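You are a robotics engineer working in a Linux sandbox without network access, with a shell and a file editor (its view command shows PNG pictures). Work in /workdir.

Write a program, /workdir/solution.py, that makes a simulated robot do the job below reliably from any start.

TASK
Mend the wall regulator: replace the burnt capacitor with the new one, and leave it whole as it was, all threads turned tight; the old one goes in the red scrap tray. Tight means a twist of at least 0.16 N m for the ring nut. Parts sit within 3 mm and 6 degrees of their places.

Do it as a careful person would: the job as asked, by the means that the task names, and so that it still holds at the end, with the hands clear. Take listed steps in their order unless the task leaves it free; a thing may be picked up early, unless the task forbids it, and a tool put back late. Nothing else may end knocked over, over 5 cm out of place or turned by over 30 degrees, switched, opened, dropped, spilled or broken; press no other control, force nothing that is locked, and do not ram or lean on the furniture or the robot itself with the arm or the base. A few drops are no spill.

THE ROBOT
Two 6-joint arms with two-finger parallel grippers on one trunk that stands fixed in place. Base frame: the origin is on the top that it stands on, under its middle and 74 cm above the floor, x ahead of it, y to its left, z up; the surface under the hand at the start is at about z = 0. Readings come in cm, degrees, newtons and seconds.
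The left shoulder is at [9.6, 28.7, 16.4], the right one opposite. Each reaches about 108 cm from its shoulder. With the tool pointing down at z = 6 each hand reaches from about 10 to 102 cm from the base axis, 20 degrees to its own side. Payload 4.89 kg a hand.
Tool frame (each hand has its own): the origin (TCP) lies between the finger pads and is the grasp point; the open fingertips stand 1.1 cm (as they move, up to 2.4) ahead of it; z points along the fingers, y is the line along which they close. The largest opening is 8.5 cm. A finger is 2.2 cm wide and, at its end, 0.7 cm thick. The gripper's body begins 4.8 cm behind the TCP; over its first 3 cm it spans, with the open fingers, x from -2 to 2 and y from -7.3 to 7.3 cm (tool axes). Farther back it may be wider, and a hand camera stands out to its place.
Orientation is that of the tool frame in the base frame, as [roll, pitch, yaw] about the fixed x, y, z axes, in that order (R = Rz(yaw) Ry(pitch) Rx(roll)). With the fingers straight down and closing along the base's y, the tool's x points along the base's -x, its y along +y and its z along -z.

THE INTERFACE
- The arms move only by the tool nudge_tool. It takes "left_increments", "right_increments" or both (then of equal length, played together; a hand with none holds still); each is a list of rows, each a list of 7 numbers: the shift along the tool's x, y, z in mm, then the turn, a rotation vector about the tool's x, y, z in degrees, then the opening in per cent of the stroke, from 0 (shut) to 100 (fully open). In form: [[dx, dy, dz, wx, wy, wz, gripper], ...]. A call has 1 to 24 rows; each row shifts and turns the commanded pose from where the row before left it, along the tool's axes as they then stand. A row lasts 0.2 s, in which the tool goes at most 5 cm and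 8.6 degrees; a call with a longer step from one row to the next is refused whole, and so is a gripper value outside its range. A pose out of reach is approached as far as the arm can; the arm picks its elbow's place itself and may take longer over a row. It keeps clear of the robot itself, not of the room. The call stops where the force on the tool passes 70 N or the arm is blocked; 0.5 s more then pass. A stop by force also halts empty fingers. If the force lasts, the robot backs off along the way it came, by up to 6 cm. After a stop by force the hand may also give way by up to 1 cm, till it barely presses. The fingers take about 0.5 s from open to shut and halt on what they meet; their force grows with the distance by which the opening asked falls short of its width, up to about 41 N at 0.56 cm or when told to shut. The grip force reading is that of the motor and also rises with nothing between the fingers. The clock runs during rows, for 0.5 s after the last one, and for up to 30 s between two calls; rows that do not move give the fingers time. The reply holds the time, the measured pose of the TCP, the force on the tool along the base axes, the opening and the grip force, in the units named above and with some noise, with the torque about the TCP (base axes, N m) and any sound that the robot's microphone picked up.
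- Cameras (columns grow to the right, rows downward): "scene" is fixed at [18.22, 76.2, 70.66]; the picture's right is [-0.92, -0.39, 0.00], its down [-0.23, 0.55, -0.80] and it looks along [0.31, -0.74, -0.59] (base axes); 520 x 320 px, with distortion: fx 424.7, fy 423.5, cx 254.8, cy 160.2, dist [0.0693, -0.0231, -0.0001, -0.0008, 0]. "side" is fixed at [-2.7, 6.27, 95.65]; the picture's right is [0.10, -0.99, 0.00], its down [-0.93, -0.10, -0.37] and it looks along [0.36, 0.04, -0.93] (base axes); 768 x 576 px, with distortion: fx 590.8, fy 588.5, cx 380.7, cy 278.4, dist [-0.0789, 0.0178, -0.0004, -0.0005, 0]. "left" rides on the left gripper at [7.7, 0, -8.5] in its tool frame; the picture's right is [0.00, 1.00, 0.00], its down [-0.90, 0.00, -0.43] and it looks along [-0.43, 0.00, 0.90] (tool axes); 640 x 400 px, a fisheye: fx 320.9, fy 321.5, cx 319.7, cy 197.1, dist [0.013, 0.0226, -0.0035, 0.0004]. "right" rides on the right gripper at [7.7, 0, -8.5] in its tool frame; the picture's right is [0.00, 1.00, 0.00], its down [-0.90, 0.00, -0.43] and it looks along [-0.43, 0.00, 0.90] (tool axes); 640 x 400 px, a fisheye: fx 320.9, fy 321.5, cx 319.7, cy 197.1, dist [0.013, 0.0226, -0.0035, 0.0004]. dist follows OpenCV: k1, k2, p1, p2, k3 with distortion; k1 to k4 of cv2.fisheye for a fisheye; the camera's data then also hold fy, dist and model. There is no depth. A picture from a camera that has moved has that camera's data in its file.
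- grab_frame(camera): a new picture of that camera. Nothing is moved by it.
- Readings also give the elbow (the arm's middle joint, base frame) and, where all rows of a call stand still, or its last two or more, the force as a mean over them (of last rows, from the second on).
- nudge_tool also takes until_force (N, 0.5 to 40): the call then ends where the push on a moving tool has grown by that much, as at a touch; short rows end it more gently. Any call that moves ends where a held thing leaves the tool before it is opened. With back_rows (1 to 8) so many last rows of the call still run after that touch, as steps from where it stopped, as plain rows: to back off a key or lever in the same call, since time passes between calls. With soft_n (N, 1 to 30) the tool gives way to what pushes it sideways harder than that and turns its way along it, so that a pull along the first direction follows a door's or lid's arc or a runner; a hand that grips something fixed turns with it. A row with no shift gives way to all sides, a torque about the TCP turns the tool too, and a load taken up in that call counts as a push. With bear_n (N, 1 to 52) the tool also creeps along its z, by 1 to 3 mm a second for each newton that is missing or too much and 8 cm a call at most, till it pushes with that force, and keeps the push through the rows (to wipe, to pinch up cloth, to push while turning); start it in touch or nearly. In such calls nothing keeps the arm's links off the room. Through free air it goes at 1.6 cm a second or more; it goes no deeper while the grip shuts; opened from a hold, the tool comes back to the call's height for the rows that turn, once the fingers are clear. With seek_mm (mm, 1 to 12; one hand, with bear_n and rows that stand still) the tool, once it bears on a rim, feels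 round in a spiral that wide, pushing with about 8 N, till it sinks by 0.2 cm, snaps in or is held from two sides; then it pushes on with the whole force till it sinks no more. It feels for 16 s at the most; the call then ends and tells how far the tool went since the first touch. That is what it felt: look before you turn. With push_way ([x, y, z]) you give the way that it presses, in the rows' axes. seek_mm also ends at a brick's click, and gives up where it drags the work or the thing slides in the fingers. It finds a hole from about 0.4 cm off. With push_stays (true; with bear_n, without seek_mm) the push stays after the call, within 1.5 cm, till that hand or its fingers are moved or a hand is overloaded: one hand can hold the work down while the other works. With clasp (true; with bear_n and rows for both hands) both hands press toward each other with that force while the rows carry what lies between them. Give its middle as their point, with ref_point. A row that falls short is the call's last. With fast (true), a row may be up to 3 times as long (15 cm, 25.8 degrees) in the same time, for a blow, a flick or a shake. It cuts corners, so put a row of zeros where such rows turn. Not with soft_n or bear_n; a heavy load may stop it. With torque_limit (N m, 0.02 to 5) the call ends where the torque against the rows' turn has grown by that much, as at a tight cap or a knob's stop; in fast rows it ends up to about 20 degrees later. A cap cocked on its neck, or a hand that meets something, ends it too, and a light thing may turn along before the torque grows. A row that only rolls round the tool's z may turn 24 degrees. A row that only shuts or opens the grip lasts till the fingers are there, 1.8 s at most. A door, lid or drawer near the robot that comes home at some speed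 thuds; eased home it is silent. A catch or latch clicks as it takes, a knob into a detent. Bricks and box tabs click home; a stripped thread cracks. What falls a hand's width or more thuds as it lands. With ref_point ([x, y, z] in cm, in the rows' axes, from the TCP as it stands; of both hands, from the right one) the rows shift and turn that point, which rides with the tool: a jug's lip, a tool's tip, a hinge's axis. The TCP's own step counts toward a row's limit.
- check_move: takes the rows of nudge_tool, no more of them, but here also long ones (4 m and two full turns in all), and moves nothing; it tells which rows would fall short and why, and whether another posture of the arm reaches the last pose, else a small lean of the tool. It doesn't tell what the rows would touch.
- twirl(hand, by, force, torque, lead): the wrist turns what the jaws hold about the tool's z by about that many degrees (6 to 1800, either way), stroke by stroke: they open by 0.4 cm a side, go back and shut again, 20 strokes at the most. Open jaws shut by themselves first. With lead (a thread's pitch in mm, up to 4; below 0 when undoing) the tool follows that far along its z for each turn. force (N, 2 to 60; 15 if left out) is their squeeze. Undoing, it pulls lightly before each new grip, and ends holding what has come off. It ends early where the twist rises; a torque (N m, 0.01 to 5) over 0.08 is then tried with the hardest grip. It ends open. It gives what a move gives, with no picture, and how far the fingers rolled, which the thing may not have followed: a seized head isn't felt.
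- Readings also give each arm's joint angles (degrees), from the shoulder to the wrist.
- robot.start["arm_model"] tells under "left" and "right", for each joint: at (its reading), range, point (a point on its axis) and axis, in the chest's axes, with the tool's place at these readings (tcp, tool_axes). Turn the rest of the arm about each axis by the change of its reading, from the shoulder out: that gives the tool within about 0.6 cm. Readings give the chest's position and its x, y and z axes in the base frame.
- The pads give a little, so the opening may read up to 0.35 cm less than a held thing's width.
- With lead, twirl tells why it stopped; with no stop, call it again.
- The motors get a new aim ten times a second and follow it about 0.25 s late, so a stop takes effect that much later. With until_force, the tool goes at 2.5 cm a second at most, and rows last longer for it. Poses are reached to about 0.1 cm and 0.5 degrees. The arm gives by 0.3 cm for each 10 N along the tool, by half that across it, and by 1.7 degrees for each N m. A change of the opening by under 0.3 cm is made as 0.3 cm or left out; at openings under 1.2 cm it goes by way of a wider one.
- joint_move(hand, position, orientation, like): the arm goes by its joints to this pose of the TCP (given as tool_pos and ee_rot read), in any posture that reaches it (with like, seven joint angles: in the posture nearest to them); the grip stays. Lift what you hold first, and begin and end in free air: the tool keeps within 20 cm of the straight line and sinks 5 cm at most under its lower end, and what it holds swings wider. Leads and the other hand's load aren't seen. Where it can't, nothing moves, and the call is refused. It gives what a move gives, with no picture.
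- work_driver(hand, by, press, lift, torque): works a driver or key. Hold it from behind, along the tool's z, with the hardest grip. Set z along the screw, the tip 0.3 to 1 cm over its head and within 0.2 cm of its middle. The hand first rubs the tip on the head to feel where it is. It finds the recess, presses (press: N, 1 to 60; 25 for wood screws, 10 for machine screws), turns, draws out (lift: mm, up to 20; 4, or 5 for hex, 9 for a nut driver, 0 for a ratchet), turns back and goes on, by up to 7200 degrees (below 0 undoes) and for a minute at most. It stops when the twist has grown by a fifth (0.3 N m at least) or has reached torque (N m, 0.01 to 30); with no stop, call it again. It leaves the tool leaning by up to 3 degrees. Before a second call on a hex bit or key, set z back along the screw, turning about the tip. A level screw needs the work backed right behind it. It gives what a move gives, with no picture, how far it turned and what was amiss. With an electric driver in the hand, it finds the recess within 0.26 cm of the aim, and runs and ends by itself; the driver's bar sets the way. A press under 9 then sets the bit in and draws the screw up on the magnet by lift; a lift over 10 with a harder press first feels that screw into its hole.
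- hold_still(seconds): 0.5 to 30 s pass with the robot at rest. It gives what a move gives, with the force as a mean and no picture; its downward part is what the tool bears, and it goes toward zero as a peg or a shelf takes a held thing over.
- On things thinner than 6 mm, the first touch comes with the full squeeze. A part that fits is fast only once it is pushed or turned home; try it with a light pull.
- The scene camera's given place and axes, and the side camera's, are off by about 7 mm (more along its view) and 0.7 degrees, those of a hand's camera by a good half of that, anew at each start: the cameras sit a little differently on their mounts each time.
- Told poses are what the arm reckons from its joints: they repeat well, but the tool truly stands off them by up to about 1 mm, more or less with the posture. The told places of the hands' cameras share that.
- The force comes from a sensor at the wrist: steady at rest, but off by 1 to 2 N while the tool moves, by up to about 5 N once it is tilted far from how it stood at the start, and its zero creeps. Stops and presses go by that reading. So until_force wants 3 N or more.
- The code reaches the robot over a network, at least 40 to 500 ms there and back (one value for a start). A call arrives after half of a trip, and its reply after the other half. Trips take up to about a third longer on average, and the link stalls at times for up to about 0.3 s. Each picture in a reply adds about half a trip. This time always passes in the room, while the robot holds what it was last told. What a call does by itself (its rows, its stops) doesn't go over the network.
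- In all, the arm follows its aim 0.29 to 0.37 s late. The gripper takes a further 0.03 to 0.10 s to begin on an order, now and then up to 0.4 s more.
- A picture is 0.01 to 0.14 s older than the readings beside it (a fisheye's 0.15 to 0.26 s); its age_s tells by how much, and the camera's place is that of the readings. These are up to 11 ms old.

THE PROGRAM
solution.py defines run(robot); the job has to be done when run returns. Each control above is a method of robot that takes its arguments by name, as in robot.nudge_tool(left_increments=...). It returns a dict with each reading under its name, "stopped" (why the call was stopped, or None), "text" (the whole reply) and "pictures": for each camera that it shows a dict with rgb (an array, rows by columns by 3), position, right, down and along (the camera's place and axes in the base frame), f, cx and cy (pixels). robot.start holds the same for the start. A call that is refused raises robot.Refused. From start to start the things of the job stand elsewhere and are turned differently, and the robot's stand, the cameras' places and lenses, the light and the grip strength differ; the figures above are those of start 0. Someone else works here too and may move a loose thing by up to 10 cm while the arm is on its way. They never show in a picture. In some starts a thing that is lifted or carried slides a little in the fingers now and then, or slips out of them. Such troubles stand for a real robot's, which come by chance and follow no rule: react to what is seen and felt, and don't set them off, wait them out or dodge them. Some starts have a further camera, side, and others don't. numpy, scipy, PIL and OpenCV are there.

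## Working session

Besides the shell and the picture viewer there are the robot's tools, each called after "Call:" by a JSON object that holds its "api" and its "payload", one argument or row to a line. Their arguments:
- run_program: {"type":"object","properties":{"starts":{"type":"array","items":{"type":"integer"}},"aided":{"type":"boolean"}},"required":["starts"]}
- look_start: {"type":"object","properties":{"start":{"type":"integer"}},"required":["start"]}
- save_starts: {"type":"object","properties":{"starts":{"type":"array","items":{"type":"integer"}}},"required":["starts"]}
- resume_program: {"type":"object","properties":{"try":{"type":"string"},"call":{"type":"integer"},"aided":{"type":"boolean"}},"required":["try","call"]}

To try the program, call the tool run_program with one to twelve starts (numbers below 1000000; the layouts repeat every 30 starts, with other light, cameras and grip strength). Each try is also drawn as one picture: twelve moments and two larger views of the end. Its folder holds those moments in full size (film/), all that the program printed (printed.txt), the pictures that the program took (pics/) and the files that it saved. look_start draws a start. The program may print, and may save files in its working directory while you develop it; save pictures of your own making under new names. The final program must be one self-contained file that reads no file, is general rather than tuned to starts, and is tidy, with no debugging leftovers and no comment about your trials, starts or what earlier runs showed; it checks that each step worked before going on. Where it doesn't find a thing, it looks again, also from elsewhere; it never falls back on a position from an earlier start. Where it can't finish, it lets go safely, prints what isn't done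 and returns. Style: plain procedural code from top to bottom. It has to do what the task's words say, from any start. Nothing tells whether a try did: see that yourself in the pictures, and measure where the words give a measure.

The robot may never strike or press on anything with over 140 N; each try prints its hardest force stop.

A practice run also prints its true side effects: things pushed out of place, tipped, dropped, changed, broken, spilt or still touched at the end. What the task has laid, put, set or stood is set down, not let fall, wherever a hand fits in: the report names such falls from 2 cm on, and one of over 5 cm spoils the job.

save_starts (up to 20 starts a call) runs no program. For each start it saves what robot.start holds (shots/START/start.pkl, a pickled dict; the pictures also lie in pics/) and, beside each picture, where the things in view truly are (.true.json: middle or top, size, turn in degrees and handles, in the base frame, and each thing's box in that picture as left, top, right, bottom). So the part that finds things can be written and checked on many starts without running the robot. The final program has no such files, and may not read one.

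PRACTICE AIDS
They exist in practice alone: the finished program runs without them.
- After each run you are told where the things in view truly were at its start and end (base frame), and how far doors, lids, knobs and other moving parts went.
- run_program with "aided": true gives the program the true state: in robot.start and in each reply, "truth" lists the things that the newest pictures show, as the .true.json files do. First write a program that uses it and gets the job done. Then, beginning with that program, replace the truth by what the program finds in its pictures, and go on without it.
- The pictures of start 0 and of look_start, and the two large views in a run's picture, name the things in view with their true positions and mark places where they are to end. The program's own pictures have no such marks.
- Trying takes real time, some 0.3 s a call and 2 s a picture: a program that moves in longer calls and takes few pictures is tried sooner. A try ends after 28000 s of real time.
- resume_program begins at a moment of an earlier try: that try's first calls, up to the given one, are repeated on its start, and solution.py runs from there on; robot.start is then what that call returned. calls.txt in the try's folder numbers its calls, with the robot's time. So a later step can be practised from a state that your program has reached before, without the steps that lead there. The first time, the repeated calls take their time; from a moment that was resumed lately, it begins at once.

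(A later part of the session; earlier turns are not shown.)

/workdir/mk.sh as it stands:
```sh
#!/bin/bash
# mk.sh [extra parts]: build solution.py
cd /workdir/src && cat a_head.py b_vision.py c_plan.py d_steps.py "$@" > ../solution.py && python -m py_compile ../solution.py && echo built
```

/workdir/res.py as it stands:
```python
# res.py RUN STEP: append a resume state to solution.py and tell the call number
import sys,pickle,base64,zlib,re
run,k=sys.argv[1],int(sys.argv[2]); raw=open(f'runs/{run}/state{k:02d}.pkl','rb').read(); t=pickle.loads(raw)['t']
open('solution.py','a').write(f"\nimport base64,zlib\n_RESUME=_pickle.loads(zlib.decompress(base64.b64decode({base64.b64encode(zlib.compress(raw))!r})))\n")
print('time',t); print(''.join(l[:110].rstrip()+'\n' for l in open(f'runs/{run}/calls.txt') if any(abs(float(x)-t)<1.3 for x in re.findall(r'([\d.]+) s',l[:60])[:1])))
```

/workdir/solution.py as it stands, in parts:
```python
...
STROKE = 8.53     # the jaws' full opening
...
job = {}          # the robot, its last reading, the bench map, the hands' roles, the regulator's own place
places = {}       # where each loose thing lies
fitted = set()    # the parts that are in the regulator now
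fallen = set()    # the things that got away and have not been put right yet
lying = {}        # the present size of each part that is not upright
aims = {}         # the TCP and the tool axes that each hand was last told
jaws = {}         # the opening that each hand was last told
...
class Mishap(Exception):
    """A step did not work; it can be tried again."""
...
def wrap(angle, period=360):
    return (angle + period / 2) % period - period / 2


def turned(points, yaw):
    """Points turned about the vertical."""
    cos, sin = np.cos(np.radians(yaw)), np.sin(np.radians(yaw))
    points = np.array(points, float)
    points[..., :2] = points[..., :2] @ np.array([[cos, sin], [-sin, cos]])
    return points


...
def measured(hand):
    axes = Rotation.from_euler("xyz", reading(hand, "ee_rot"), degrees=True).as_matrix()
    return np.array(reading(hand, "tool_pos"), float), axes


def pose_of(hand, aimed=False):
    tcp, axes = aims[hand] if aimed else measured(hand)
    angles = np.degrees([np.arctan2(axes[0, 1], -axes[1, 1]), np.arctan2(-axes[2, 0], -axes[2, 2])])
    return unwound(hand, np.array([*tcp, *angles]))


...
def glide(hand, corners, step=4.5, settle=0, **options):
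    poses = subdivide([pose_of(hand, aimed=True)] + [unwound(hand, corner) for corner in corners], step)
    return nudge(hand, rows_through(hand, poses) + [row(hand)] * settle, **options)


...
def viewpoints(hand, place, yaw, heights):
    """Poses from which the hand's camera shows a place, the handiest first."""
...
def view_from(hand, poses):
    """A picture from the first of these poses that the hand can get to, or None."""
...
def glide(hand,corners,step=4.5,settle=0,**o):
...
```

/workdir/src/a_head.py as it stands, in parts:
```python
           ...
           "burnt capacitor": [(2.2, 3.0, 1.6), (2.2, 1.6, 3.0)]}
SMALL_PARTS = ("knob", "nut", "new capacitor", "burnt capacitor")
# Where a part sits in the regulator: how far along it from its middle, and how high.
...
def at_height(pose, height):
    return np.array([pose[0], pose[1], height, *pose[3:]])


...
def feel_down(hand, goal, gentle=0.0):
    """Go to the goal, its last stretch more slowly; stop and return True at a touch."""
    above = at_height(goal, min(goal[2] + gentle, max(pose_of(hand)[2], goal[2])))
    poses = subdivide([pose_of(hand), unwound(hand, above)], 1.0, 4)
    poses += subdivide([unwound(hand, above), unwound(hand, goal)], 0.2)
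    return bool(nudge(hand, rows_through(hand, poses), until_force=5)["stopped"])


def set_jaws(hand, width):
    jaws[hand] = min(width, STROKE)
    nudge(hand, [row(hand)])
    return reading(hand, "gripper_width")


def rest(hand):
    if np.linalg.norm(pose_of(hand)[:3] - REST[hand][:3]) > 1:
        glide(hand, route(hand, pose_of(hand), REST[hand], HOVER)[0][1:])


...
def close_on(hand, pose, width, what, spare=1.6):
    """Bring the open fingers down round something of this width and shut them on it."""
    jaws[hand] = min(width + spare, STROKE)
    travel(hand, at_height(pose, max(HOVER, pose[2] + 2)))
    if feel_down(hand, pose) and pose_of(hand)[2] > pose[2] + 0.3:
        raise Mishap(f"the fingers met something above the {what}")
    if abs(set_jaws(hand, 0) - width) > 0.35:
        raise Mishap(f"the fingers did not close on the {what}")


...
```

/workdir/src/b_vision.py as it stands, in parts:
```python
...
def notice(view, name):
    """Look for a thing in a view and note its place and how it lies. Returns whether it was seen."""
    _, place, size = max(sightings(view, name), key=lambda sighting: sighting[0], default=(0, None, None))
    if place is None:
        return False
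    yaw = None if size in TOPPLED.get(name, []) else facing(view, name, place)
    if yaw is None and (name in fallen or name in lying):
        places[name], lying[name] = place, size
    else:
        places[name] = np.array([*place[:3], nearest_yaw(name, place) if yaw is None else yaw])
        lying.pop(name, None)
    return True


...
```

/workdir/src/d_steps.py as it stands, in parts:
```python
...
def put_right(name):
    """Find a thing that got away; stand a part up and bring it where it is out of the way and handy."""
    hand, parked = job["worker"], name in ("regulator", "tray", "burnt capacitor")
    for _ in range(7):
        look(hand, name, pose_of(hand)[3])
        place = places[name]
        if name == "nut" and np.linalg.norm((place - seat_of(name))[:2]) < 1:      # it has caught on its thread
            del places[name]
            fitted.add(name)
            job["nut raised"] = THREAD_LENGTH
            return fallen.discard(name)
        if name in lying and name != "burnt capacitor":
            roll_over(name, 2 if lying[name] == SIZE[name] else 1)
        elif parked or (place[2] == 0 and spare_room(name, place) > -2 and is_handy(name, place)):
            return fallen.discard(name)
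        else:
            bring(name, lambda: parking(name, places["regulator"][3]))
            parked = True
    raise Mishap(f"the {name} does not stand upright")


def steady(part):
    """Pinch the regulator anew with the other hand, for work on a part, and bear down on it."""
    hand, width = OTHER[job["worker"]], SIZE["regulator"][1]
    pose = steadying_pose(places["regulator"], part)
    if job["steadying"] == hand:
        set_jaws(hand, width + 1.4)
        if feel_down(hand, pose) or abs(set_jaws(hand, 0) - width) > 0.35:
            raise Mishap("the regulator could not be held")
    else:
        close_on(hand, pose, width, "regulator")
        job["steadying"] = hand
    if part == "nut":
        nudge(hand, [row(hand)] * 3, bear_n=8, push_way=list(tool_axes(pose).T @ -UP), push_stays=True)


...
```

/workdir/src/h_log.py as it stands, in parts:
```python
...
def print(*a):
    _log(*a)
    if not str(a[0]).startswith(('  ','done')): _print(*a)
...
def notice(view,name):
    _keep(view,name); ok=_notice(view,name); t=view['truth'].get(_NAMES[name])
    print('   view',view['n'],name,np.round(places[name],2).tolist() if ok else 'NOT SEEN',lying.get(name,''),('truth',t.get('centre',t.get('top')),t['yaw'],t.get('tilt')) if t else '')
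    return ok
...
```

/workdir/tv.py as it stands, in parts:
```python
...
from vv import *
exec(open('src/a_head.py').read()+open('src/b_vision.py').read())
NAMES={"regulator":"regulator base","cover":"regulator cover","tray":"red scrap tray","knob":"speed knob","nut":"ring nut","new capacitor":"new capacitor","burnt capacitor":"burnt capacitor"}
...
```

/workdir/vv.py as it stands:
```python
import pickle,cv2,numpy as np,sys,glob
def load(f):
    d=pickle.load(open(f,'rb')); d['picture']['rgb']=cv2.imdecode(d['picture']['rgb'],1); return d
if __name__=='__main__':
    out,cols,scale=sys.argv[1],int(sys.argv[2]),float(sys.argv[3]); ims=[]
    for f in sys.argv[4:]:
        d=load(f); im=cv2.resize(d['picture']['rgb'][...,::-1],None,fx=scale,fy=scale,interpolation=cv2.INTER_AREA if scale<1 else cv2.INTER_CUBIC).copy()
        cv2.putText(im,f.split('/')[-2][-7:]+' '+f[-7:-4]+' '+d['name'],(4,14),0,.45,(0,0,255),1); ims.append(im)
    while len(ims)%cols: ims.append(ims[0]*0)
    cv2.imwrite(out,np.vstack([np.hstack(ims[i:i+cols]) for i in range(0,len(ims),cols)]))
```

View /workdir/v/t.png

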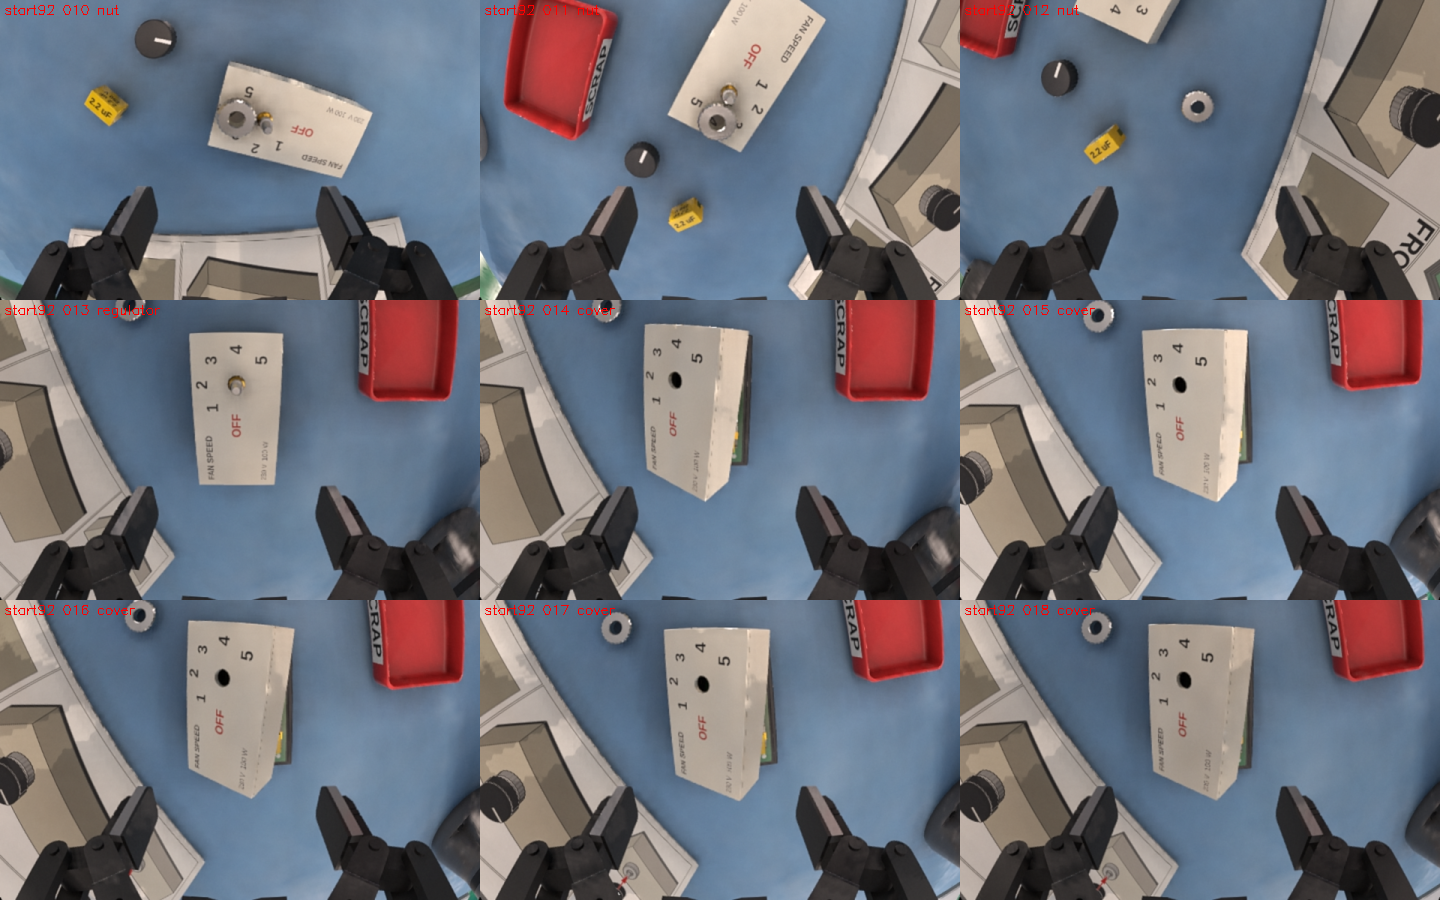

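```bash
cd /workdir && for r in runs/0[12]* runs/03[01]*; do c=$(cat $r/calls.txt 2>/dev/null | wc -l); [ $c -gt 100 ] && echo $r calls $c slips: $(cat $r/printed.txt $r/log.txt 2>/dev/null | grep -c -i -e 'left the tool' -e slipped); done; grep -h -i -e 'left the tool' -e 'slid' runs/*/log.txt runs/*/printed.txt | cut -c1-330 | sort | uniq | head -20
```

```text
runs/011_start29 calls 131 slips: 4
runs/012_start29 calls 103 slips: 0
runs/013_start29 calls 148 slips: 0
runs/014_start29 calls 209 slips: 0
runs/015_start29 calls 244 slips: 0
runs/016_start29 calls 227 slips: 1
runs/017_start29 calls 300 slips: 0
runs/018_start29 calls 175 slips: 0
runs/019_start22 calls 912 slips: 0
runs/020_start0 calls 254 slips: 0
runs/021_start7 calls 381 slips: 0
runs/022_start1 calls 338 slips: 0
runs/022_start12 calls 270 slips: 0
runs/022_start16 calls 263 slips: 0
runs/022_start27 calls 288 slips: 0
runs/022_start29 calls 265 slips: 4
runs/023_start16 calls 311 slips: 0
runs/024_start1 calls 414 slips: 0
runs/025_start1 calls 277 slips: 0
runs/026_start1 calls 255 slips: 0
runs/030_start62 calls 271 slips: 0
runs/031_start29 calls 282 slips: 0
runs/031_start63 calls 317 slips: 0
runs/031_start64 calls 294 slips: 0
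runs/031_start70 calls 335 slips: 0
      t1035 r glide<glide<carry n14 [21.13, 4.25, 5.42, 273.3, -0.4] F [-0.6, -0.3, 0.3] Tz 0.0 w 0.0 28.2 STOP stopped in row 7 (right hand): the held thing left the tool; the commanded pose is now the 
      t280 r glide<carry<insert n18 [32.14, 10.05, 4.58, 285.4, 0.1] F [0.1, 1.7, 3.1] Tz 0.0 w 0.0 37.6 STOP stopped in row 4 (right hand): the held thing left the tool; the commanded pose is now the 
      t408 r glide<carry<insert n14 [31.88, -7.77, 9.06, 309.0, -0.2] F [0.8, -0.3, -0.1] Tz 0.0 w 0.0 34.7 STOP stopped in row 8 (right hand): the held thing left the tool; the commanded pose is now the 
    t 358.4 right [27.37, -0.83, 2.6] [-180.0, 37.8, -83.0] F [-3.1, 0.9, 1.2] T [-0.23, -0.35, -0.26] w 5.89 47.0 stop stopped in row 1 (left hand): the held thing left the tool; the commanded pose is now the measured one
   >> ['stopped in row 1 (right hand): the held thing left the tool; the commanded pose is now the measured one']
   >> ['stops so far: 1, the hardest at 410 N', 'stopped in row 1 (left hand): the held thing left the tool; the commanded pose is now the measured one']
 t 304.6 right [27.86, -4.35, 10.06] [-179.9, 0.0, -83.0] F [0.4, 0.6, -0.1] T [-0.09, 0.07, -0.01] w 0.0 38.0 stop stopped in row 1 (right hand): the held thing left the tool; the commanded pose is now the measured one
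 t 358.4 left [27.02, 2.33, 6.19] [-180.0, 20.2, 97.1] F [-0.8, -1.1, -1.1] T [0.08, -0.09, 0.04] w 0.0 36.3 stop stopped in row 1 (left hand): the held thing left the tool; the commanded pose is now the measured one
 t 569.2 right [30.0, -13.97, 8.9] [180.0, 0.0, -83.1] F [0.3, -0.2, -0.2] T [0.03, 0.05, -0.02] w 0.0 35.1 stop stopped in row 4 (right hand): the held thing left the tool;
```

```bash
cd /workdir && grep -n -i -e 'left the tool' -e slipped runs/0[12]*/log.txt runs/0[12]*/printed.txt runs/03[0-6]*/log.txt | cut -c1-170; echo; grep -n -B4 -A3 'left the tool' runs/022_start29/log.txt runs/022_start29/printed.txt 2>/dev/null| cut -c1-200 | head -40; grep -n -B4 -A3 'left the tool' runs/03[2-6]*/log.txt | cut -c1-200
```

```text
runs/011_start29/printed.txt:30: t 358.4 left [27.02, 2.33, 6.19] [-180.0, 20.2, 97.1] F [-0.8, -1.1, -1.1] T [0.08, -0.09, 0.04] w 0.0 36.3 stop stopped in row 1 (left h
runs/011_start29/printed.txt:31:   >> ['stops so far: 1, the hardest at 410 N', 'stopped in row 1 (left hand): the held thing left the tool; the commanded pose is now the
runs/011_start29/printed.txt:32:    t 358.4 right [27.37, -0.83, 2.6] [-180.0, 37.8, -83.0] F [-3.1, 0.9, 1.2] T [-0.23, -0.35, -0.26] w 5.89 47.0 stop stopped in row 1 (
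runs/011_start29/printed.txt:33:   >> ['stops so far: 1, the hardest at 410 N', 'stopped in row 1 (left hand): the held thing left the tool; the commanded pose is now the
runs/016_start29/printed.txt:13: t 569.2 right [30.0, -13.97, 8.9] [180.0, 0.0, -83.1] F [0.3, -0.2, -0.2] T [0.03, 0.05, -0.02] w 0.0 35.1 stop stopped in row 4 (right h
runs/022_start29/printed.txt:107:      t280 r glide<carry<insert n18 [32.14, 10.05, 4.58, 285.4, 0.1] F [0.1, 1.7, 3.1] Tz 0.0 w 0.0 37.6 STOP stopped in row 4 (right han
runs/022_start29/printed.txt:108:seat the new capacitor: the new capacitor slipped out of the right hand
runs/022_start29/printed.txt:161:      t408 r glide<carry<insert n14 [31.88, -7.77, 9.06, 309.0, -0.2] F [0.8, -0.3, -0.1] Tz 0.0 w 0.0 34.7 STOP stopped in row 8 (right 
runs/022_start29/printed.txt:162:tighten the ring nut: the nut slipped out of the right hand
runs/032_start60/log.txt:32:pull the knob off: the knob slipped out of the right hand
runs/032_start60/log.txt:100:undo the ring nut: the nut slipped out of the right hand
runs/032_start60/log.txt:129:lift the cover off: the cover slipped out of the right hand
runs/032_start60/log.txt:173:put the burnt capacitor in the tray: the burnt capacitor slipped out of the right hand
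runs/032_start60/log.txt:210:seat the new capacitor: the new capacitor slipped out of the right hand
runs/036_start60/log.txt:147:      t1035 r glide<glide<carry n14 [21.13, 4.25, 5.42, 273.3, -0.4] F [-0.6, -0.3, 0.3] Tz 0.0 w 0.0 28.2 STOP stopped in row 7 (right hand)
runs/036_start60/log.txt:148:tighten the ring nut: the nut slipped out of the right hand
runs/036_start60/log.txt:249:push the knob on: the knob slipped out of the right hand

runs/022_start29/printed.txt-103-      t271 r glide<travel<close_on n2 [33.28, 12.29, 10.43, 310.0, -0.1] F [0.2, 0.4, -0.1] Tz -0.01 w 3.57 0.0  
runs/022_start29/printed.txt-104-      t275 r feel_down<close_on<take n7 [33.31, 12.29, 3.56, 310.0, -0.2] F [0.3, 0.0, -0.1] Tz 0.01 w 3.57 0.2  
runs/022_start29/printed.txt-105-      t276 r set_jaws<close_on<take n1 [33.31, 12.29, 3.57, 310.0, -0.2] F [0.2, -0.1, 0.3] Tz 0.02 w 1.59 47.0  
runs/022_start29/printed.txt-106-      t278 r glide<carry<insert n1 [33.29, 12.29, 4.48, 310.0, -0.2] F [0.0, 0.1, -0.6] Tz -0.02 w 1.59 46.9  
runs/022_start29/printed.txt:107:      t280 r glide<carry<insert n18 [32.14, 10.05, 4.58, 285.4, 0.1] F [0.1, 1.7, 3.1] Tz 0.0 w 0.0 37.6 STOP stopped in row 4 (right hand): the held thing left the to
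runs/022_start29/printed.txt-108-seat the new capacitor: the new capacitor slipped out of the right hand
runs/022_start29/printed.txt-109-      t281 r set_jaws<let_go<recover n1 [32.14, 10.03, 4.61, 285.4, -0.0] F [-0.1, 0.4, 1.5] Tz -0.01 w 1.59 0.2  
runs/022_start29/printed.txt-110-      t283 r glide<let_go<recover n3 [32.11, 10.0, 10.48, 285.4, -0.0] F [0.2, 0.1, -0.4] Tz -0.02 w 1.59 0.1  
--
runs/022_start29/printed.txt-157-      t397 r glide<travel<close_on n2 [34.94, -10.96, 10.49, 270.2, 0.1] F [0.2, 0.0, 0.1] Tz 0.01 w 4.64 0.0  
runs/022_start29/printed.txt-158-      t402 r feel_down<close_on<take n8 [34.99, -11.03, 2.67, 270.2, -0.0] F [0.6, -0.2, 0.2] Tz 0.01 w 4.64 0.1  
runs/022_start29/printed.txt-159-      t403 r set_jaws<close_on<take n1 [34.99, -11.03, 2.67, 270.2, -0.0] F [0.6, -0.3, 0.3] Tz 0.0 w 2.61 46.8  
runs/022_start29/printed.txt-160-      t405 r glide<carry<insert n1 [34.99, -11.12, 3.66, 270.2, -0.0] F [0.2, 0.1, -1.0] Tz -0.01 w 2.61 47.3  
runs/022_start29/printed.txt:161:      t408 r glide<carry<insert n14 [31.88, -7.77, 9.06, 309.0, -0.2] F [0.8, -0.3, -0.1] Tz 0.0 w 0.0 34.7 STOP stopped in row 8 (right hand): the held thing left the
runs/022_start29/printed.txt-162-tighten the ring nut: the nut slipped out of the right hand
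runs/022_start29/printed.txt-163-      t409 r set_jaws<let_go<recover n1 [31.88, -7.76, 9.06, 309.0, -0.2] F [0.6, -0.2, -0.1] Tz 0.01 w 1.59 0.1  
runs/022_start29/printed.txt-164-      t410 r glide<let_go<recover n1 [31.89, -7.75, 10.55, 309.0, -0.2] F [0.0, 0.2, -0.3] Tz -0.01 w 1.59 0.0  
runs/036_start60/log.txt-143-      t1026 r glide<glide<travel n2 [16.89, -2.22, 10.47, 240.0, -0.0] F [-0.2, 0.4, -0.1] Tz -0.01 w 4.6 0.0  
runs/036_start60/log.txt-144-      t1030 r feel_down<close_on<take n8 [16.9, -2.14, 2.68, 240.0, -0.1] F [0.2, 0.0, 0.7] Tz 0.0 w 4.6 0.0  
runs/036_start60/log.txt-145-      t1032 r set_jaws<close_on<take n1 [16.9, -2.14, 2.68, 240.0, -0.1] F [0.3, 0.0, 0.7] Tz 0.0 w 2.52 50.8  
runs/036_start60/log.txt-146-      t1033 r glide<glide<carry n1 [16.91, -2.11, 3.66, 240.0, -0.0] F [0.1, 0.5, -0.5] Tz -0.02 w 2.52 51.3  
runs/036_start60/log.txt:147:      t1035 r glide<glide<carry n14 [21.13, 4.25, 5.42, 273.3, -0.4] F [-0.6, -0.3, 0.3] Tz 0.0 w 0.0 28.2 STOP stopped in row 7 (right hand): the held thing left the tool
runs/036_start60/log.txt-148-tighten the ring nut: the nut slipped out of the right hand
runs/036_start60/log.txt-149-      t1037 r set_jaws<let_go<free_hands n1 [21.12, 4.25, 5.41, 273.3, -0.3] F [-0.8, -0.4, 0.3] Tz -0.01 w 1.61 0.1  
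runs/036_start60/log.txt-150-      t1038 r glide<glide<let_go n3 [21.12, 4.27, 10.53, 273.3, -0.3] F [-0.1, 0.3, 0.0] Tz -0.02 w 1.61 0.1  
```

```bash
cd /workdir && grep -n -E ' 2(0[4-9]|1[0-8])\.[0-9]* s' runs/039_start92/calls.txt | cut -c1-120; head -3 runs/039_start92/calls.txt | cut -c1-200; python - <<'EOF'
import pickle
s=pickle.load(open('runs/039_start92/state03.pkl','rb')); print(s['t'],s['places'],s['fitted'])
EOF
```

```text
107:107 205.6 s nudge_tool
108:108 205.7 s grab_frame
109:109 207.1 s nudge_tool
110:110 210.5 s nudge_tool
111:111 212.3 s nudge_tool
112:112 215.5 s nudge_tool
113:113 216.3 s nudge_tool
114:114 217.4 s nudge_tool
115:115 218.3 s nudge_tool
1 2.9 s nudge_tool
2 5.7 s nudge_tool
3 5.8 s check_move
200.1 {'regulator': array([  32.39210299,   12.78806961,    0.        , -105.67167466]), 'tray': array([16.33576386,  9.75040869,  0.        , 79.4125072 ]), 'new capacitor': array([ 30.48501662,  -2.31541185,   0.        , -43.16122088]), 'knob': array([ 26.      ,   2.5     ,   0.      , 254.234366]), 'nut': array([  38.00858585,    2.5935452 ,    0.        , -105.67167466])} {'cover', 'burnt capacitor'}
```

```bash
cd /workdir && cat > src/x_cover.py <<'EOF'

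# ================================================================ harness: drop the lifted cover at an offset
_lift=lift_cover
def lift_cover():
    if 'x' in _H: return _lift()
    _H['x']=1; hand='right'; aims[hand]=measured(hand); jaws[hand]=0; fitted.discard('cover')
    p=pose_of(hand); off=np.array([*turned(_OFF,places['regulator'][3]),0,0,0]); d=off/max(np.linalg.norm(off),1e-6)
    glide(hand,[p+off-d*min(1.0,np.linalg.norm(off))],step=2)
    jaws[hand]=STROKE
    glide(hand,[p+off,p+off+d*0.6+[0,0,.5,0,0],p+off+d*0.6+[0,0,3,0,0]],step=3)
    places['cover']=np.array([*pose_of(hand)[:2],0,pose_of(hand)[3]]); job['grasp']=(0,0); fallen.add('cover')
    if _LOOKS:
        for turn,h in ((0,10.5),(90,10.5),(-90,10.5),(0,20)):
            v=view_from(hand,viewpoints(hand,places['cover'],p[3]+turn,(h,h+6))); keep=dict(places); lk=dict(lying)
            notice(v,'cover'); places.update(keep); lying.clear(); lying.update(lk)
        t=v['truth']['regulator cover']; b=v['truth']['regulator base']
        print('OFF',_OFF,'cover',np.round(turned(np.subtract(t['centre'],b['centre'])[:2],-b['yaw']),1),t['centre'][2],'yaw',wrap(t['yaw']-b['yaw']),'tilt',t['tilt'],t['foot_top_z'],'base',b['centre'],b['yaw'])
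        return
    raise Mishap('dropped')
EOF
cat > xc.sh <<'EOF'
#!/bin/bash
cd /workdir; ./mk.sh h_log.py x_cover.py >/dev/null; python res.py 039_start92 3 >/dev/null
echo "_OFF=($1,$2); _LOOKS=${3:-1}; _H['last']=${4:-4}" >> solution.py; python -m py_compile solution.py && echo ok
EOF
chmod +x xc.sh; ./xc.sh 0 1.5
```

```text
ok
```

Call:
{"api": "resume_program", "payload": {
  "try": "039_start92",
  "call": 113,
  "aided": true
}}

```text
start 92: the program ran to its end; ended at 237 s after 16 calls; force stops 0; side effects: none; picture: runs/040_start92/film.png
truly, at the start (base frame, cm): regulator base middle [32.4, 12.7, 2.8], turned -106.0 degrees; new capacitor middle [31.0, -2.4, 1.1], turned -44.0 degrees; regulator cover middle [32.4, 12.7, 1.9], turned -106.0 degrees; ring nut middle [31.8, 10.6, 3.9], turned -106.0 degrees; speed knob middle [31.8, 10.6, 5.4], turned -106.0 degrees; red scrap tray top [16.9, 9.8, 0.4], turned 79.0 degrees; regulator leaflet middle [55.6, 8.0, 13.3], turned -87.0 degrees; scrap tray middle [16.9, 9.8, 1.3], turned 79.0 degrees
truly, at the end (base frame, cm): regulator base middle [32.4, 12.7, 2.8], turned -105.0 degrees; new capacitor middle [31.0, -2.4, 1.1], turned -44.0 degrees; regulator cover middle [32.8, 12.6, 2.6], turned -120.0 degrees; ring nut middle [38.0, 2.4, 0.5], turned -80.0 degrees; speed knob middle [26.1, 2.5, 0.8], turned -106.0 degrees; red scrap tray top [16.9, 9.8, 0.4], turned 79.0 degrees; regulator leaflet middle [55.6, 8.0, 13.3], turned -87.0 degrees; scrap tray middle [16.9, 9.8, 1.3], turned 79.0 degrees
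OFF (0, 1.5) cover [-0.   0.4] 2.6 yaw -15.0 tilt 9 [0.4, 4.9] base [32.4, 12.7, 2.8] -105.0
real seconds 327 cpu 3
```

```bash
cd /workdir && ./xc.sh 0 2.7
```

```text
ok
```

Call:
{"api": "resume_program", "payload": {
  "try": "039_start92",
  "call": 113,
  "aided": true
}}

```text
start 92: the program ran to its end; ended at 237 s after 16 calls; force stops 0; side effects: none; picture: runs/041_start92/film.png
truly, at the start (base frame, cm): regulator base middle [32.4, 12.7, 2.8], turned -106.0 degrees; new capacitor middle [31.0, -2.4, 1.1], turned -44.0 degrees; regulator cover middle [32.4, 12.7, 1.9], turned -106.0 degrees; ring nut middle [31.8, 10.6, 3.9], turned -106.0 degrees; speed knob middle [31.8, 10.6, 5.4], turned -106.0 degrees; red scrap tray top [16.9, 9.8, 0.4], turned 79.0 degrees; regulator leaflet middle [55.6, 8.0, 13.3], turned -87.0 degrees; scrap tray middle [16.9, 9.8, 1.3], turned 79.0 degrees
truly, at the end (base frame, cm): regulator base middle [32.4, 12.7, 2.8], turned -105.0 degrees; new capacitor middle [31.0, -2.4, 1.1], turned -44.0 degrees; regulator cover middle [39.8, 7.0, 2.1], turned -131.0 degrees; ring nut middle [38.0, 2.4, 0.5], turned -80.0 degrees; speed knob middle [26.1, 2.5, 0.8], turned -106.0 degrees; burnt capacitor middle [33.0, 14.8, 1.9], turned -105.0 degrees; red scrap tray top [16.9, 9.8, 0.4], turned 79.0 degrees; regulator leaflet middle [55.6, 8.0, 13.3], turned -87.0 degrees; scrap tray middle [16.9, 9.8, 1.3], turned 79.0 degrees
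OFF (0, 2.7) cover [3.6 8.6] 2.1 yaw -26.0 tilt 174 [0.0, 4.2] base [32.4, 12.7, 2.8] -105.0
real seconds 15 cpu 3
```

```bash
cd /workdir && ./xc.sh 1.5 3.8
```

```text
ok
```

Call:
{"api": "resume_program", "payload": {
  "try": "039_start92",
  "call": 113,
  "aided": true
}}

```text
start 92: the program ran to its end; ended at 237 s after 16 calls; force stops 0; side effects: none; picture: runs/042_start92/film.png
truly, at the start (base frame, cm): regulator base middle [32.4, 12.7, 2.8], turned -106.0 degrees; new capacitor middle [31.0, -2.4, 1.1], turned -44.0 degrees; regulator cover middle [32.4, 12.7, 1.9], turned -106.0 degrees; ring nut middle [31.8, 10.6, 3.9], turned -106.0 degrees; speed knob middle [31.8, 10.6, 5.4], turned -106.0 degrees; red scrap tray top [16.9, 9.8, 0.4], turned 79.0 degrees; regulator leaflet middle [55.6, 8.0, 13.3], turned -87.0 degrees; scrap tray middle [16.9, 9.8, 1.3], turned 79.0 degrees
truly, at the end (base frame, cm): regulator base middle [32.4, 12.7, 2.8], turned -106.0 degrees; new capacitor middle [31.0, -2.4, 1.1], turned -44.0 degrees; regulator cover middle [42.7, 8.5, 1.6], turned -88.0 degrees; ring nut middle [38.0, 2.4, 0.5], turned -80.0 degrees; speed knob middle [26.1, 2.5, 0.8], turned -106.0 degrees; burnt capacitor middle [33.0, 14.8, 1.9], turned -106.0 degrees; red scrap tray top [16.9, 9.8, 0.4], turned 79.0 degrees; regulator leaflet middle [55.6, 8.0, 13.3], turned -87.0 degrees; scrap tray middle [16.9, 9.8, 1.3], turned 79.0 degrees
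OFF (1.5, 3.8) cover [ 1.2 11.1] 1.6 yaw 18.0 tilt 180 [0.0, 3.1] base [32.4, 12.7, 2.8] -106.0
real seconds 15 cpu 2
```

```bash
cd /workdir && ./xc.sh 3 1
```

```text
ok
```

Call:
{"api": "resume_program", "payload": {
  "try": "039_start92",
  "call": 113,
  "aided": true
}}

```text
start 92: the program ran to its end; ended at 237 s after 16 calls; force stops 0; side effects: none; picture: runs/043_start92/film.png
truly, at the start (base frame, cm): regulator base middle [32.4, 12.7, 2.8], turned -106.0 degrees; new capacitor middle [31.0, -2.4, 1.1], turned -44.0 degrees; regulator cover middle [32.4, 12.7, 1.9], turned -106.0 degrees; ring nut middle [31.8, 10.6, 3.9], turned -106.0 degrees; speed knob middle [31.8, 10.6, 5.4], turned -106.0 degrees; red scrap tray top [16.9, 9.8, 0.4], turned 79.0 degrees; regulator leaflet middle [55.6, 8.0, 13.3], turned -87.0 degrees; scrap tray middle [16.9, 9.8, 1.3], turned 79.0 degrees
truly, at the end (base frame, cm): regulator base middle [32.4, 12.7, 2.8], turned -106.0 degrees; new capacitor middle [31.0, -2.4, 1.1], turned -44.0 degrees; regulator cover middle [40.2, 6.6, 2.1], turned -131.0 degrees; ring nut middle [38.0, 2.4, 0.5], turned -80.0 degrees; speed knob middle [26.1, 2.5, 0.8], turned -106.0 degrees; burnt capacitor middle [32.9, 14.8, 1.9], turned -106.0 degrees; red scrap tray top [16.9, 9.8, 0.4], turned 79.0 degrees; regulator leaflet middle [55.6, 8.0, 13.3], turned -87.0 degrees; scrap tray middle [16.9, 9.8, 1.3], turned 79.0 degrees
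OFF (3, 1) cover [3.7 9.2] 2.1 yaw -25.0 tilt 174 [0.0, 4.2] base [32.4, 12.7, 2.8] -106.0
real seconds 15 cpu 2
```

```bash
cd /workdir && ./xc.sh -2 2.2
```

```text
ok
```

Call:
{"api": "resume_program", "payload": {
  "try": "039_start92",
  "call": 113,
  "aided": true
}}

```text
start 92: the program ran to its end; ended at 237 s after 16 calls; force stops 0; side effects: none; picture: runs/044_start92/film.png
truly, at the start (base frame, cm): regulator base middle [32.4, 12.7, 2.8], turned -106.0 degrees; new capacitor middle [31.0, -2.4, 1.1], turned -44.0 degrees; regulator cover middle [32.4, 12.7, 1.9], turned -106.0 degrees; ring nut middle [31.8, 10.6, 3.9], turned -106.0 degrees; speed knob middle [31.8, 10.6, 5.4], turned -106.0 degrees; red scrap tray top [16.9, 9.8, 0.4], turned 79.0 degrees; regulator leaflet middle [55.6, 8.0, 13.3], turned -87.0 degrees; scrap tray middle [16.9, 9.8, 1.3], turned 79.0 degrees
truly, at the end (base frame, cm): regulator base middle [32.4, 12.7, 2.8], turned -105.0 degrees; new capacitor middle [31.0, -2.4, 1.1], turned -44.0 degrees; regulator cover middle [34.1, 12.8, 3.2], turned -109.0 degrees; ring nut middle [38.0, 2.4, 0.5], turned -80.0 degrees; speed knob middle [26.1, 2.5, 0.8], turned -106.0 degrees; burnt capacitor middle [33.0, 14.8, 1.9], turned -106.0 degrees; red scrap tray top [16.9, 9.8, 0.4], turned 79.0 degrees; regulator leaflet middle [55.6, 8.0, 13.3], turned -87.0 degrees; scrap tray middle [16.9, 9.8, 1.3], turned 79.0 degrees
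OFF (-2, 2.2) cover [-0.5  1.6] 3.2 yaw -4.0 tilt 33 [0.0, 6.3] base [32.4, 12.7, 2.8] -105.0
real seconds 15 cpu 3
```

```bash
cd /workdir && for r in 040 041 042 043 044; do grep ' view ' runs/${r}_start92/log.txt | cut -c1-130; done; python vv.py v/t.png 4 0.55 runs/04[0-4]_start92/view00[1-4].pkl
```

```text
   view 1 cover [32.93, 12.62, 1.2, -119.89]  ('truth', [32.8, 12.6, 2.6], -120.0, 9)
   view 2 cover [32.91, 12.37, 1.2, -120.2]  ('truth', [32.8, 12.6, 2.6], -120.0, 9)
   view 3 cover [32.7, 12.9, 1.2, -119.06]  ('truth', [32.8, 12.6, 2.6], -120.0, 9)
   view 4 cover [33.0, 12.62, 1.2, -119.92]  ('truth', [32.8, 12.6, 2.6], -120.0, 9)
   view 1 cover NOT SEEN  ('truth', [39.8, 7.0, 2.1], -131.0, 174)
   view 2 cover [39.78, 6.92, 0.0, 49.05] (11.1, 5.9, 3.1) ('truth', [39.8, 7.0, 2.1], -131.0, 174)
   view 3 cover NOT SEEN  ('truth', [39.8, 7.0, 2.1], -131.0, 174)
   view 4 cover [39.93, 7.19, 0.0, 49.99] (11.1, 5.9, 3.1) ('truth', [39.8, 7.0, 2.1], -131.0, 174)
   view 1 cover NOT SEEN  ('truth', [42.7, 8.5, 1.6], -88.0, 180)
   view 2 cover NOT SEEN  ('truth', [42.7, 8.5, 1.6], -88.0, 180)
   view 3 cover NOT SEEN  ('truth', [42.7, 8.5, 1.6], -88.0, 180)
   view 4 cover [42.8, 8.71, 0.0, 92.03] (11.1, 5.9, 3.1) ('truth', [42.7, 8.5, 1.6], -88.0, 180)
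   view 1 cover NOT SEEN  ('truth', [40.2, 6.6, 2.1], -131.0, 174)
   view 2 cover NOT SEEN  ('truth', [40.2, 6.6, 2.1], -131.0, 174)
   view 3 cover NOT SEEN  ('truth', [40.2, 6.6, 2.1], -131.0, 174)
   view 4 cover [38.82, 5.11, 0.0, 50.48] (11.1, 5.9, 3.1) ('truth', [40.2, 6.6, 2.1], -131.0, 174)
   view 1 cover [34.08, 13.03, 1.2, 70.9]  ('truth', [34.1, 12.8, 3.2], -109.0, 33)
   view 2 cover [34.32, 12.46, 1.2, -109.97]  ('truth', [34.1, 12.8, 3.2], -109.0, 33)
   view 3 cover [33.72, 12.98, 1.2, 71.63]  ('truth', [34.1, 12.8, 3.2], -109.0, 33)
   view 4 cover [34.22, 13.25, 1.2, 70.92]  ('truth', [34.1, 12.8, 3.2], -109.0, 33)
```

View /workdir/v/t.png

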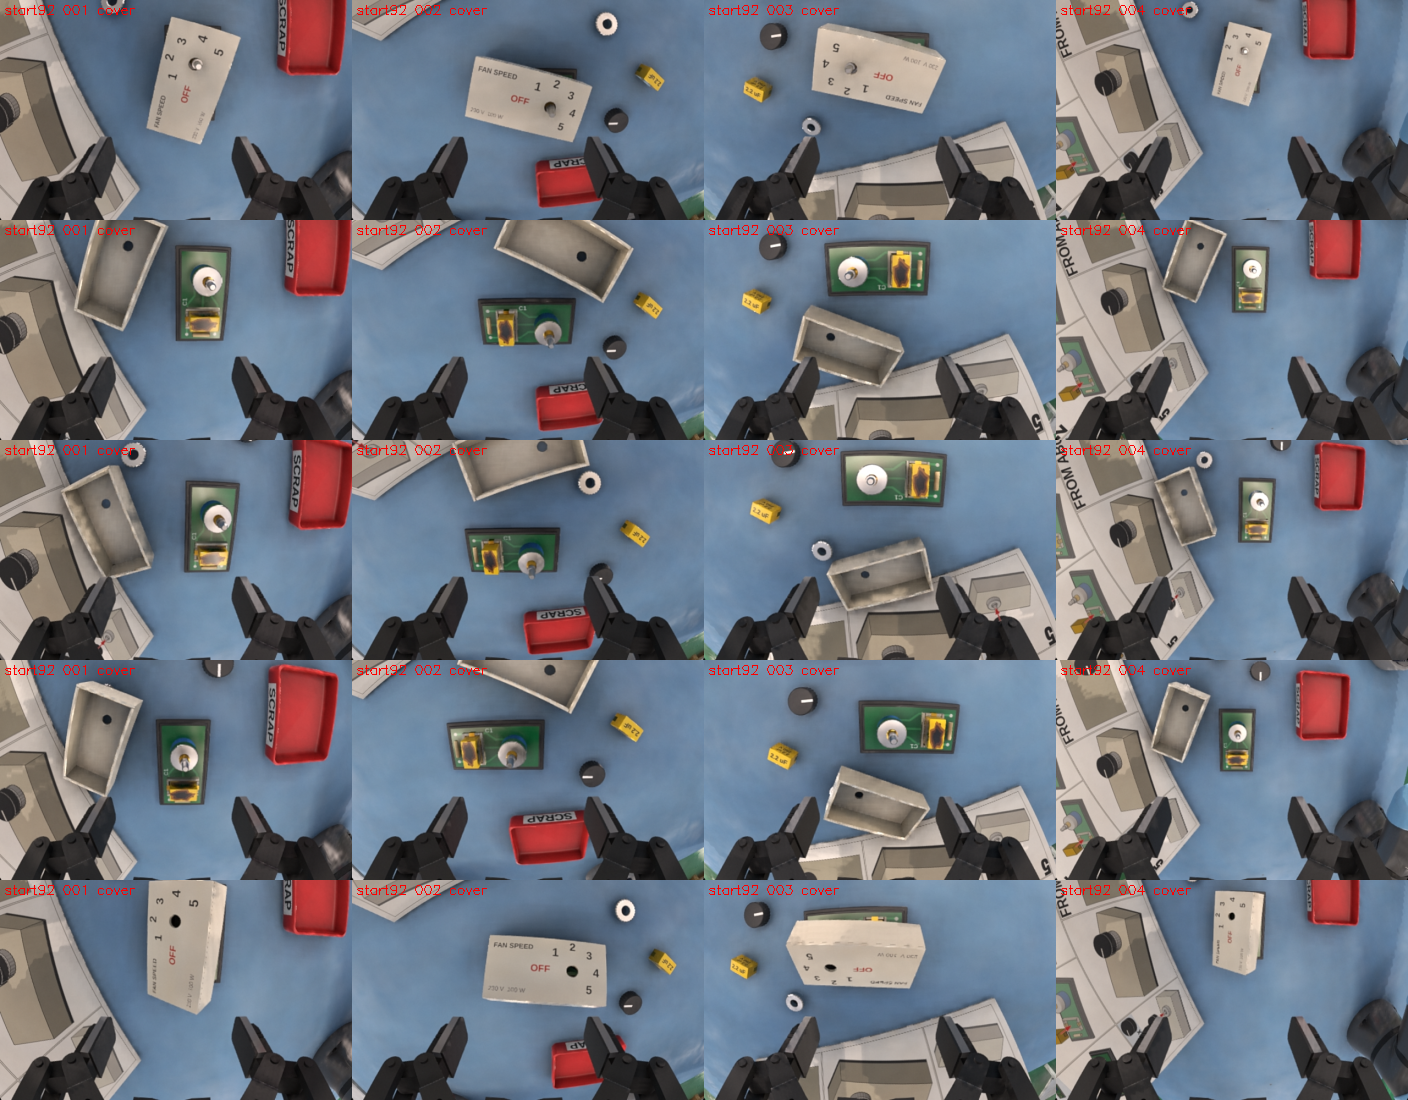

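```bash
cd /workdir && python - <<'EOF'
p='src/a_head.py'; s=open(p).read()
s=s.replace('''SMALL_PARTS = (''','''ASKEW = (11.1, 6.3, 6.0)      # the room that the cover takes up when it hangs aslant on the shaft
SMALL_PARTS = (''')
s=s.replace('''    if abs(set_jaws(hand, 0) - width) > 0.35:
        raise Mishap(f"the fingers did not close on the {what}")
''','''    pinch(hand, width, what)
''')
s=s.replace('''def rest(hand):''','''def pinch(hand, width, what):
    if abs(set_jaws(hand, 0) - width) > 0.25 + width / 25:
        raise Mishap(f"the fingers did not close on the {what}")


def rest(hand):''')
open(p,'w').write(s)
p='src/b_vision.py'; s=open(p).read()
s=s.replace('''    if yaw is None and (name in fallen or name in lying):
''','''    if name == "cover" and place[2] > 0:
        places[name], lying[name] = at_height(place, 0), ASKEW
    elif yaw is None and (name in fallen or name in lying):
''')
open(p,'w').write(s)
p='src/d_steps.py'; s=open(p).read()
s=s.replace('''            if abs(set_jaws(hand, 0) - width) > 0.35:
                raise Mishap(f"the fingers did not close on the {name}")
''','''            pinch(hand, width, name)
''')
s=s.replace('''        if feel_down(hand, pose) or abs(set_jaws(hand, 0) - width) > 0.35:
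            raise Mishap("the regulator could not be held")
''','''        if feel_down(hand, pose):
            raise Mishap("the fingers met something beside the regulator")
        pinch(hand, width, "regulator")
''')
s=s.replace('''        if name in lying and name != "burnt capacitor":
            roll_over''','''        if name in lying and lying[name] != ASKEW and name != "burnt capacitor":
            roll_over''')
open(p,'w').write(s)
EOF
./xc.sh -2 2.2 0
```

```text
ok
```

Call:
{"api": "resume_program", "payload": {
  "try": "039_start92",
  "call": 113,
  "aided": true
}}

```text
start 92: the program ran to its end; ended at 246 s after 22 calls; force stops 0; side effects: none; picture: runs/045_start92/film.png
truly, at the start (base frame, cm): regulator base middle [32.4, 12.7, 2.8], turned -106.0 degrees; new capacitor middle [31.0, -2.4, 1.1], turned -44.0 degrees; regulator cover middle [32.4, 12.7, 1.9], turned -106.0 degrees; ring nut middle [31.8, 10.6, 3.9], turned -106.0 degrees; speed knob middle [31.8, 10.6, 5.4], turned -106.0 degrees; red scrap tray top [16.9, 9.8, 0.4], turned 79.0 degrees; regulator leaflet middle [55.6, 8.0, 13.3], turned -87.0 degrees; scrap tray middle [16.9, 9.8, 1.3], turned 79.0 degrees
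truly, at the end (base frame, cm): regulator base middle [32.3, 12.7, 2.8], turned -106.0 degrees; new capacitor middle [31.0, -2.4, 1.1], turned -44.0 degrees; regulator cover middle [37.2, -8.2, 1.6], turned 70.0 degrees; ring nut middle [38.0, 2.4, 0.5], turned -80.0 degrees; speed knob middle [26.1, 2.5, 0.8], turned -106.0 degrees; burnt capacitor middle [32.9, 14.8, 1.9], turned -106.0 degrees; red scrap tray top [16.9, 9.8, 0.4], turned 79.0 degrees; regulator leaflet middle [55.6, 8.0, 13.3], turned -87.0 degrees; scrap tray middle [16.9, 9.8, 1.3], turned 79.0 degrees
lift the cover off: dropped
real seconds 24 cpu 2
```

```bash
cd /workdir && ./xc.sh 0 1.5 0
```

```text
ok
```

Call:
{"api": "resume_program", "payload": {
  "try": "039_start92",
  "call": 113,
  "aided": true
}}

```text
start 92: the program ran to its end; ended at 246 s after 23 calls; force stops 0; side effects: none; picture: runs/046_start92/film.png
truly, at the start (base frame, cm): regulator base middle [32.4, 12.7, 2.8], turned -106.0 degrees; new capacitor middle [31.0, -2.4, 1.1], turned -44.0 degrees; regulator cover middle [32.4, 12.7, 1.9], turned -106.0 degrees; ring nut middle [31.8, 10.6, 3.9], turned -106.0 degrees; speed knob middle [31.8, 10.6, 5.4], turned -106.0 degrees; red scrap tray top [16.9, 9.8, 0.4], turned 79.0 degrees; regulator leaflet middle [55.6, 8.0, 13.3], turned -87.0 degrees; scrap tray middle [16.9, 9.8, 1.3], turned 79.0 degrees
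truly, at the end (base frame, cm): regulator base middle [32.4, 12.7, 2.8], turned -105.0 degrees; new capacitor middle [31.0, -2.4, 1.1], turned -44.0 degrees; regulator cover middle [36.5, -8.2, 1.6], turned -105.0 degrees; ring nut middle [38.0, 2.4, 0.5], turned -80.0 degrees; speed knob middle [26.1, 2.5, 0.8], turned -106.0 degrees; burnt capacitor middle [33.0, 14.7, 1.9], turned -105.0 degrees; red scrap tray top [16.9, 9.8, 0.4], turned 79.0 degrees; regulator leaflet middle [55.6, 8.0, 13.3], turned -87.0 degrees; scrap tray middle [16.9, 9.8, 1.3], turned 79.0 degrees
lift the cover off: dropped
real seconds 27 cpu 2
```

```bash
cd /workdir && ./xc.sh 0 2.7 0
```

```text
ok
```

Call:
{"api": "resume_program", "payload": {
  "try": "039_start92",
  "call": 113,
  "aided": true
}}

```text
start 92: the program ran to its end; ended at 302 s after 47 calls; force stops 0; side effects: none; picture: runs/047_start92/film.png
truly, at the start (base frame, cm): regulator base middle [32.4, 12.7, 2.8], turned -106.0 degrees; new capacitor middle [31.0, -2.4, 1.1], turned -44.0 degrees; regulator cover middle [32.4, 12.7, 1.9], turned -106.0 degrees; ring nut middle [31.8, 10.6, 3.9], turned -106.0 degrees; speed knob middle [31.8, 10.6, 5.4], turned -106.0 degrees; red scrap tray top [16.9, 9.8, 0.4], turned 79.0 degrees; regulator leaflet middle [55.6, 8.0, 13.3], turned -87.0 degrees; scrap tray middle [16.9, 9.8, 1.3], turned 79.0 degrees
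truly, at the end (base frame, cm): regulator base middle [32.4, 12.7, 2.8], turned -105.0 degrees; new capacitor middle [31.0, -2.4, 1.1], turned -44.0 degrees; regulator cover middle [36.4, -8.1, 1.6], turned 61.0 degrees; ring nut middle [38.0, 2.4, 0.5], turned -79.0 degrees; speed knob middle [26.1, 2.5, 0.8], turned -106.0 degrees; burnt capacitor middle [33.0, 14.8, 1.9], turned -105.0 degrees; red scrap tray top [16.9, 9.8, 0.4], turned 79.0 degrees; regulator leaflet middle [55.6, 8.0, 13.3], turned -87.0 degrees; scrap tray middle [16.9, 9.8, 1.3], turned 79.0 degrees
lift the cover off: dropped
real seconds 64 cpu 3
```

```bash
cd /workdir && ./xc.sh 1.5 3.8 0
```

```text
ok
```

Call:
{"api": "resume_program", "payload": {
  "try": "039_start92",
  "call": 113,
  "aided": true
}}

```text
start 92: the program ran to its end; ended at 295 s after 46 calls; force stops 0; side effects: none; picture: runs/048_start92/film.png
truly, at the start (base frame, cm): regulator base middle [32.4, 12.7, 2.8], turned -106.0 degrees; new capacitor middle [31.0, -2.4, 1.1], turned -44.0 degrees; regulator cover middle [32.4, 12.7, 1.9], turned -106.0 degrees; ring nut middle [31.8, 10.6, 3.9], turned -106.0 degrees; speed knob middle [31.8, 10.6, 5.4], turned -106.0 degrees; red scrap tray top [16.9, 9.8, 0.4], turned 79.0 degrees; regulator leaflet middle [55.6, 8.0, 13.3], turned -87.0 degrees; scrap tray middle [16.9, 9.8, 1.3], turned 79.0 degrees
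truly, at the end (base frame, cm): regulator base middle [32.3, 12.8, 2.8], turned -106.0 degrees; new capacitor middle [31.0, -2.4, 1.1], turned -44.0 degrees; regulator cover middle [38.0, -8.1, 1.6], turned 90.0 degrees; ring nut middle [37.9, 2.0, 0.5], turned -73.0 degrees; speed knob middle [26.1, 2.5, 0.8], turned -106.0 degrees; burnt capacitor middle [32.9, 14.8, 1.9], turned -106.0 degrees; red scrap tray top [16.9, 9.8, 0.4], turned 79.0 degrees; regulator leaflet middle [55.6, 8.0, 13.3], turned -87.0 degrees; scrap tray middle [16.9, 9.8, 1.3], turned 79.0 degrees
lift the cover off: dropped
real seconds 62 cpu 4
```

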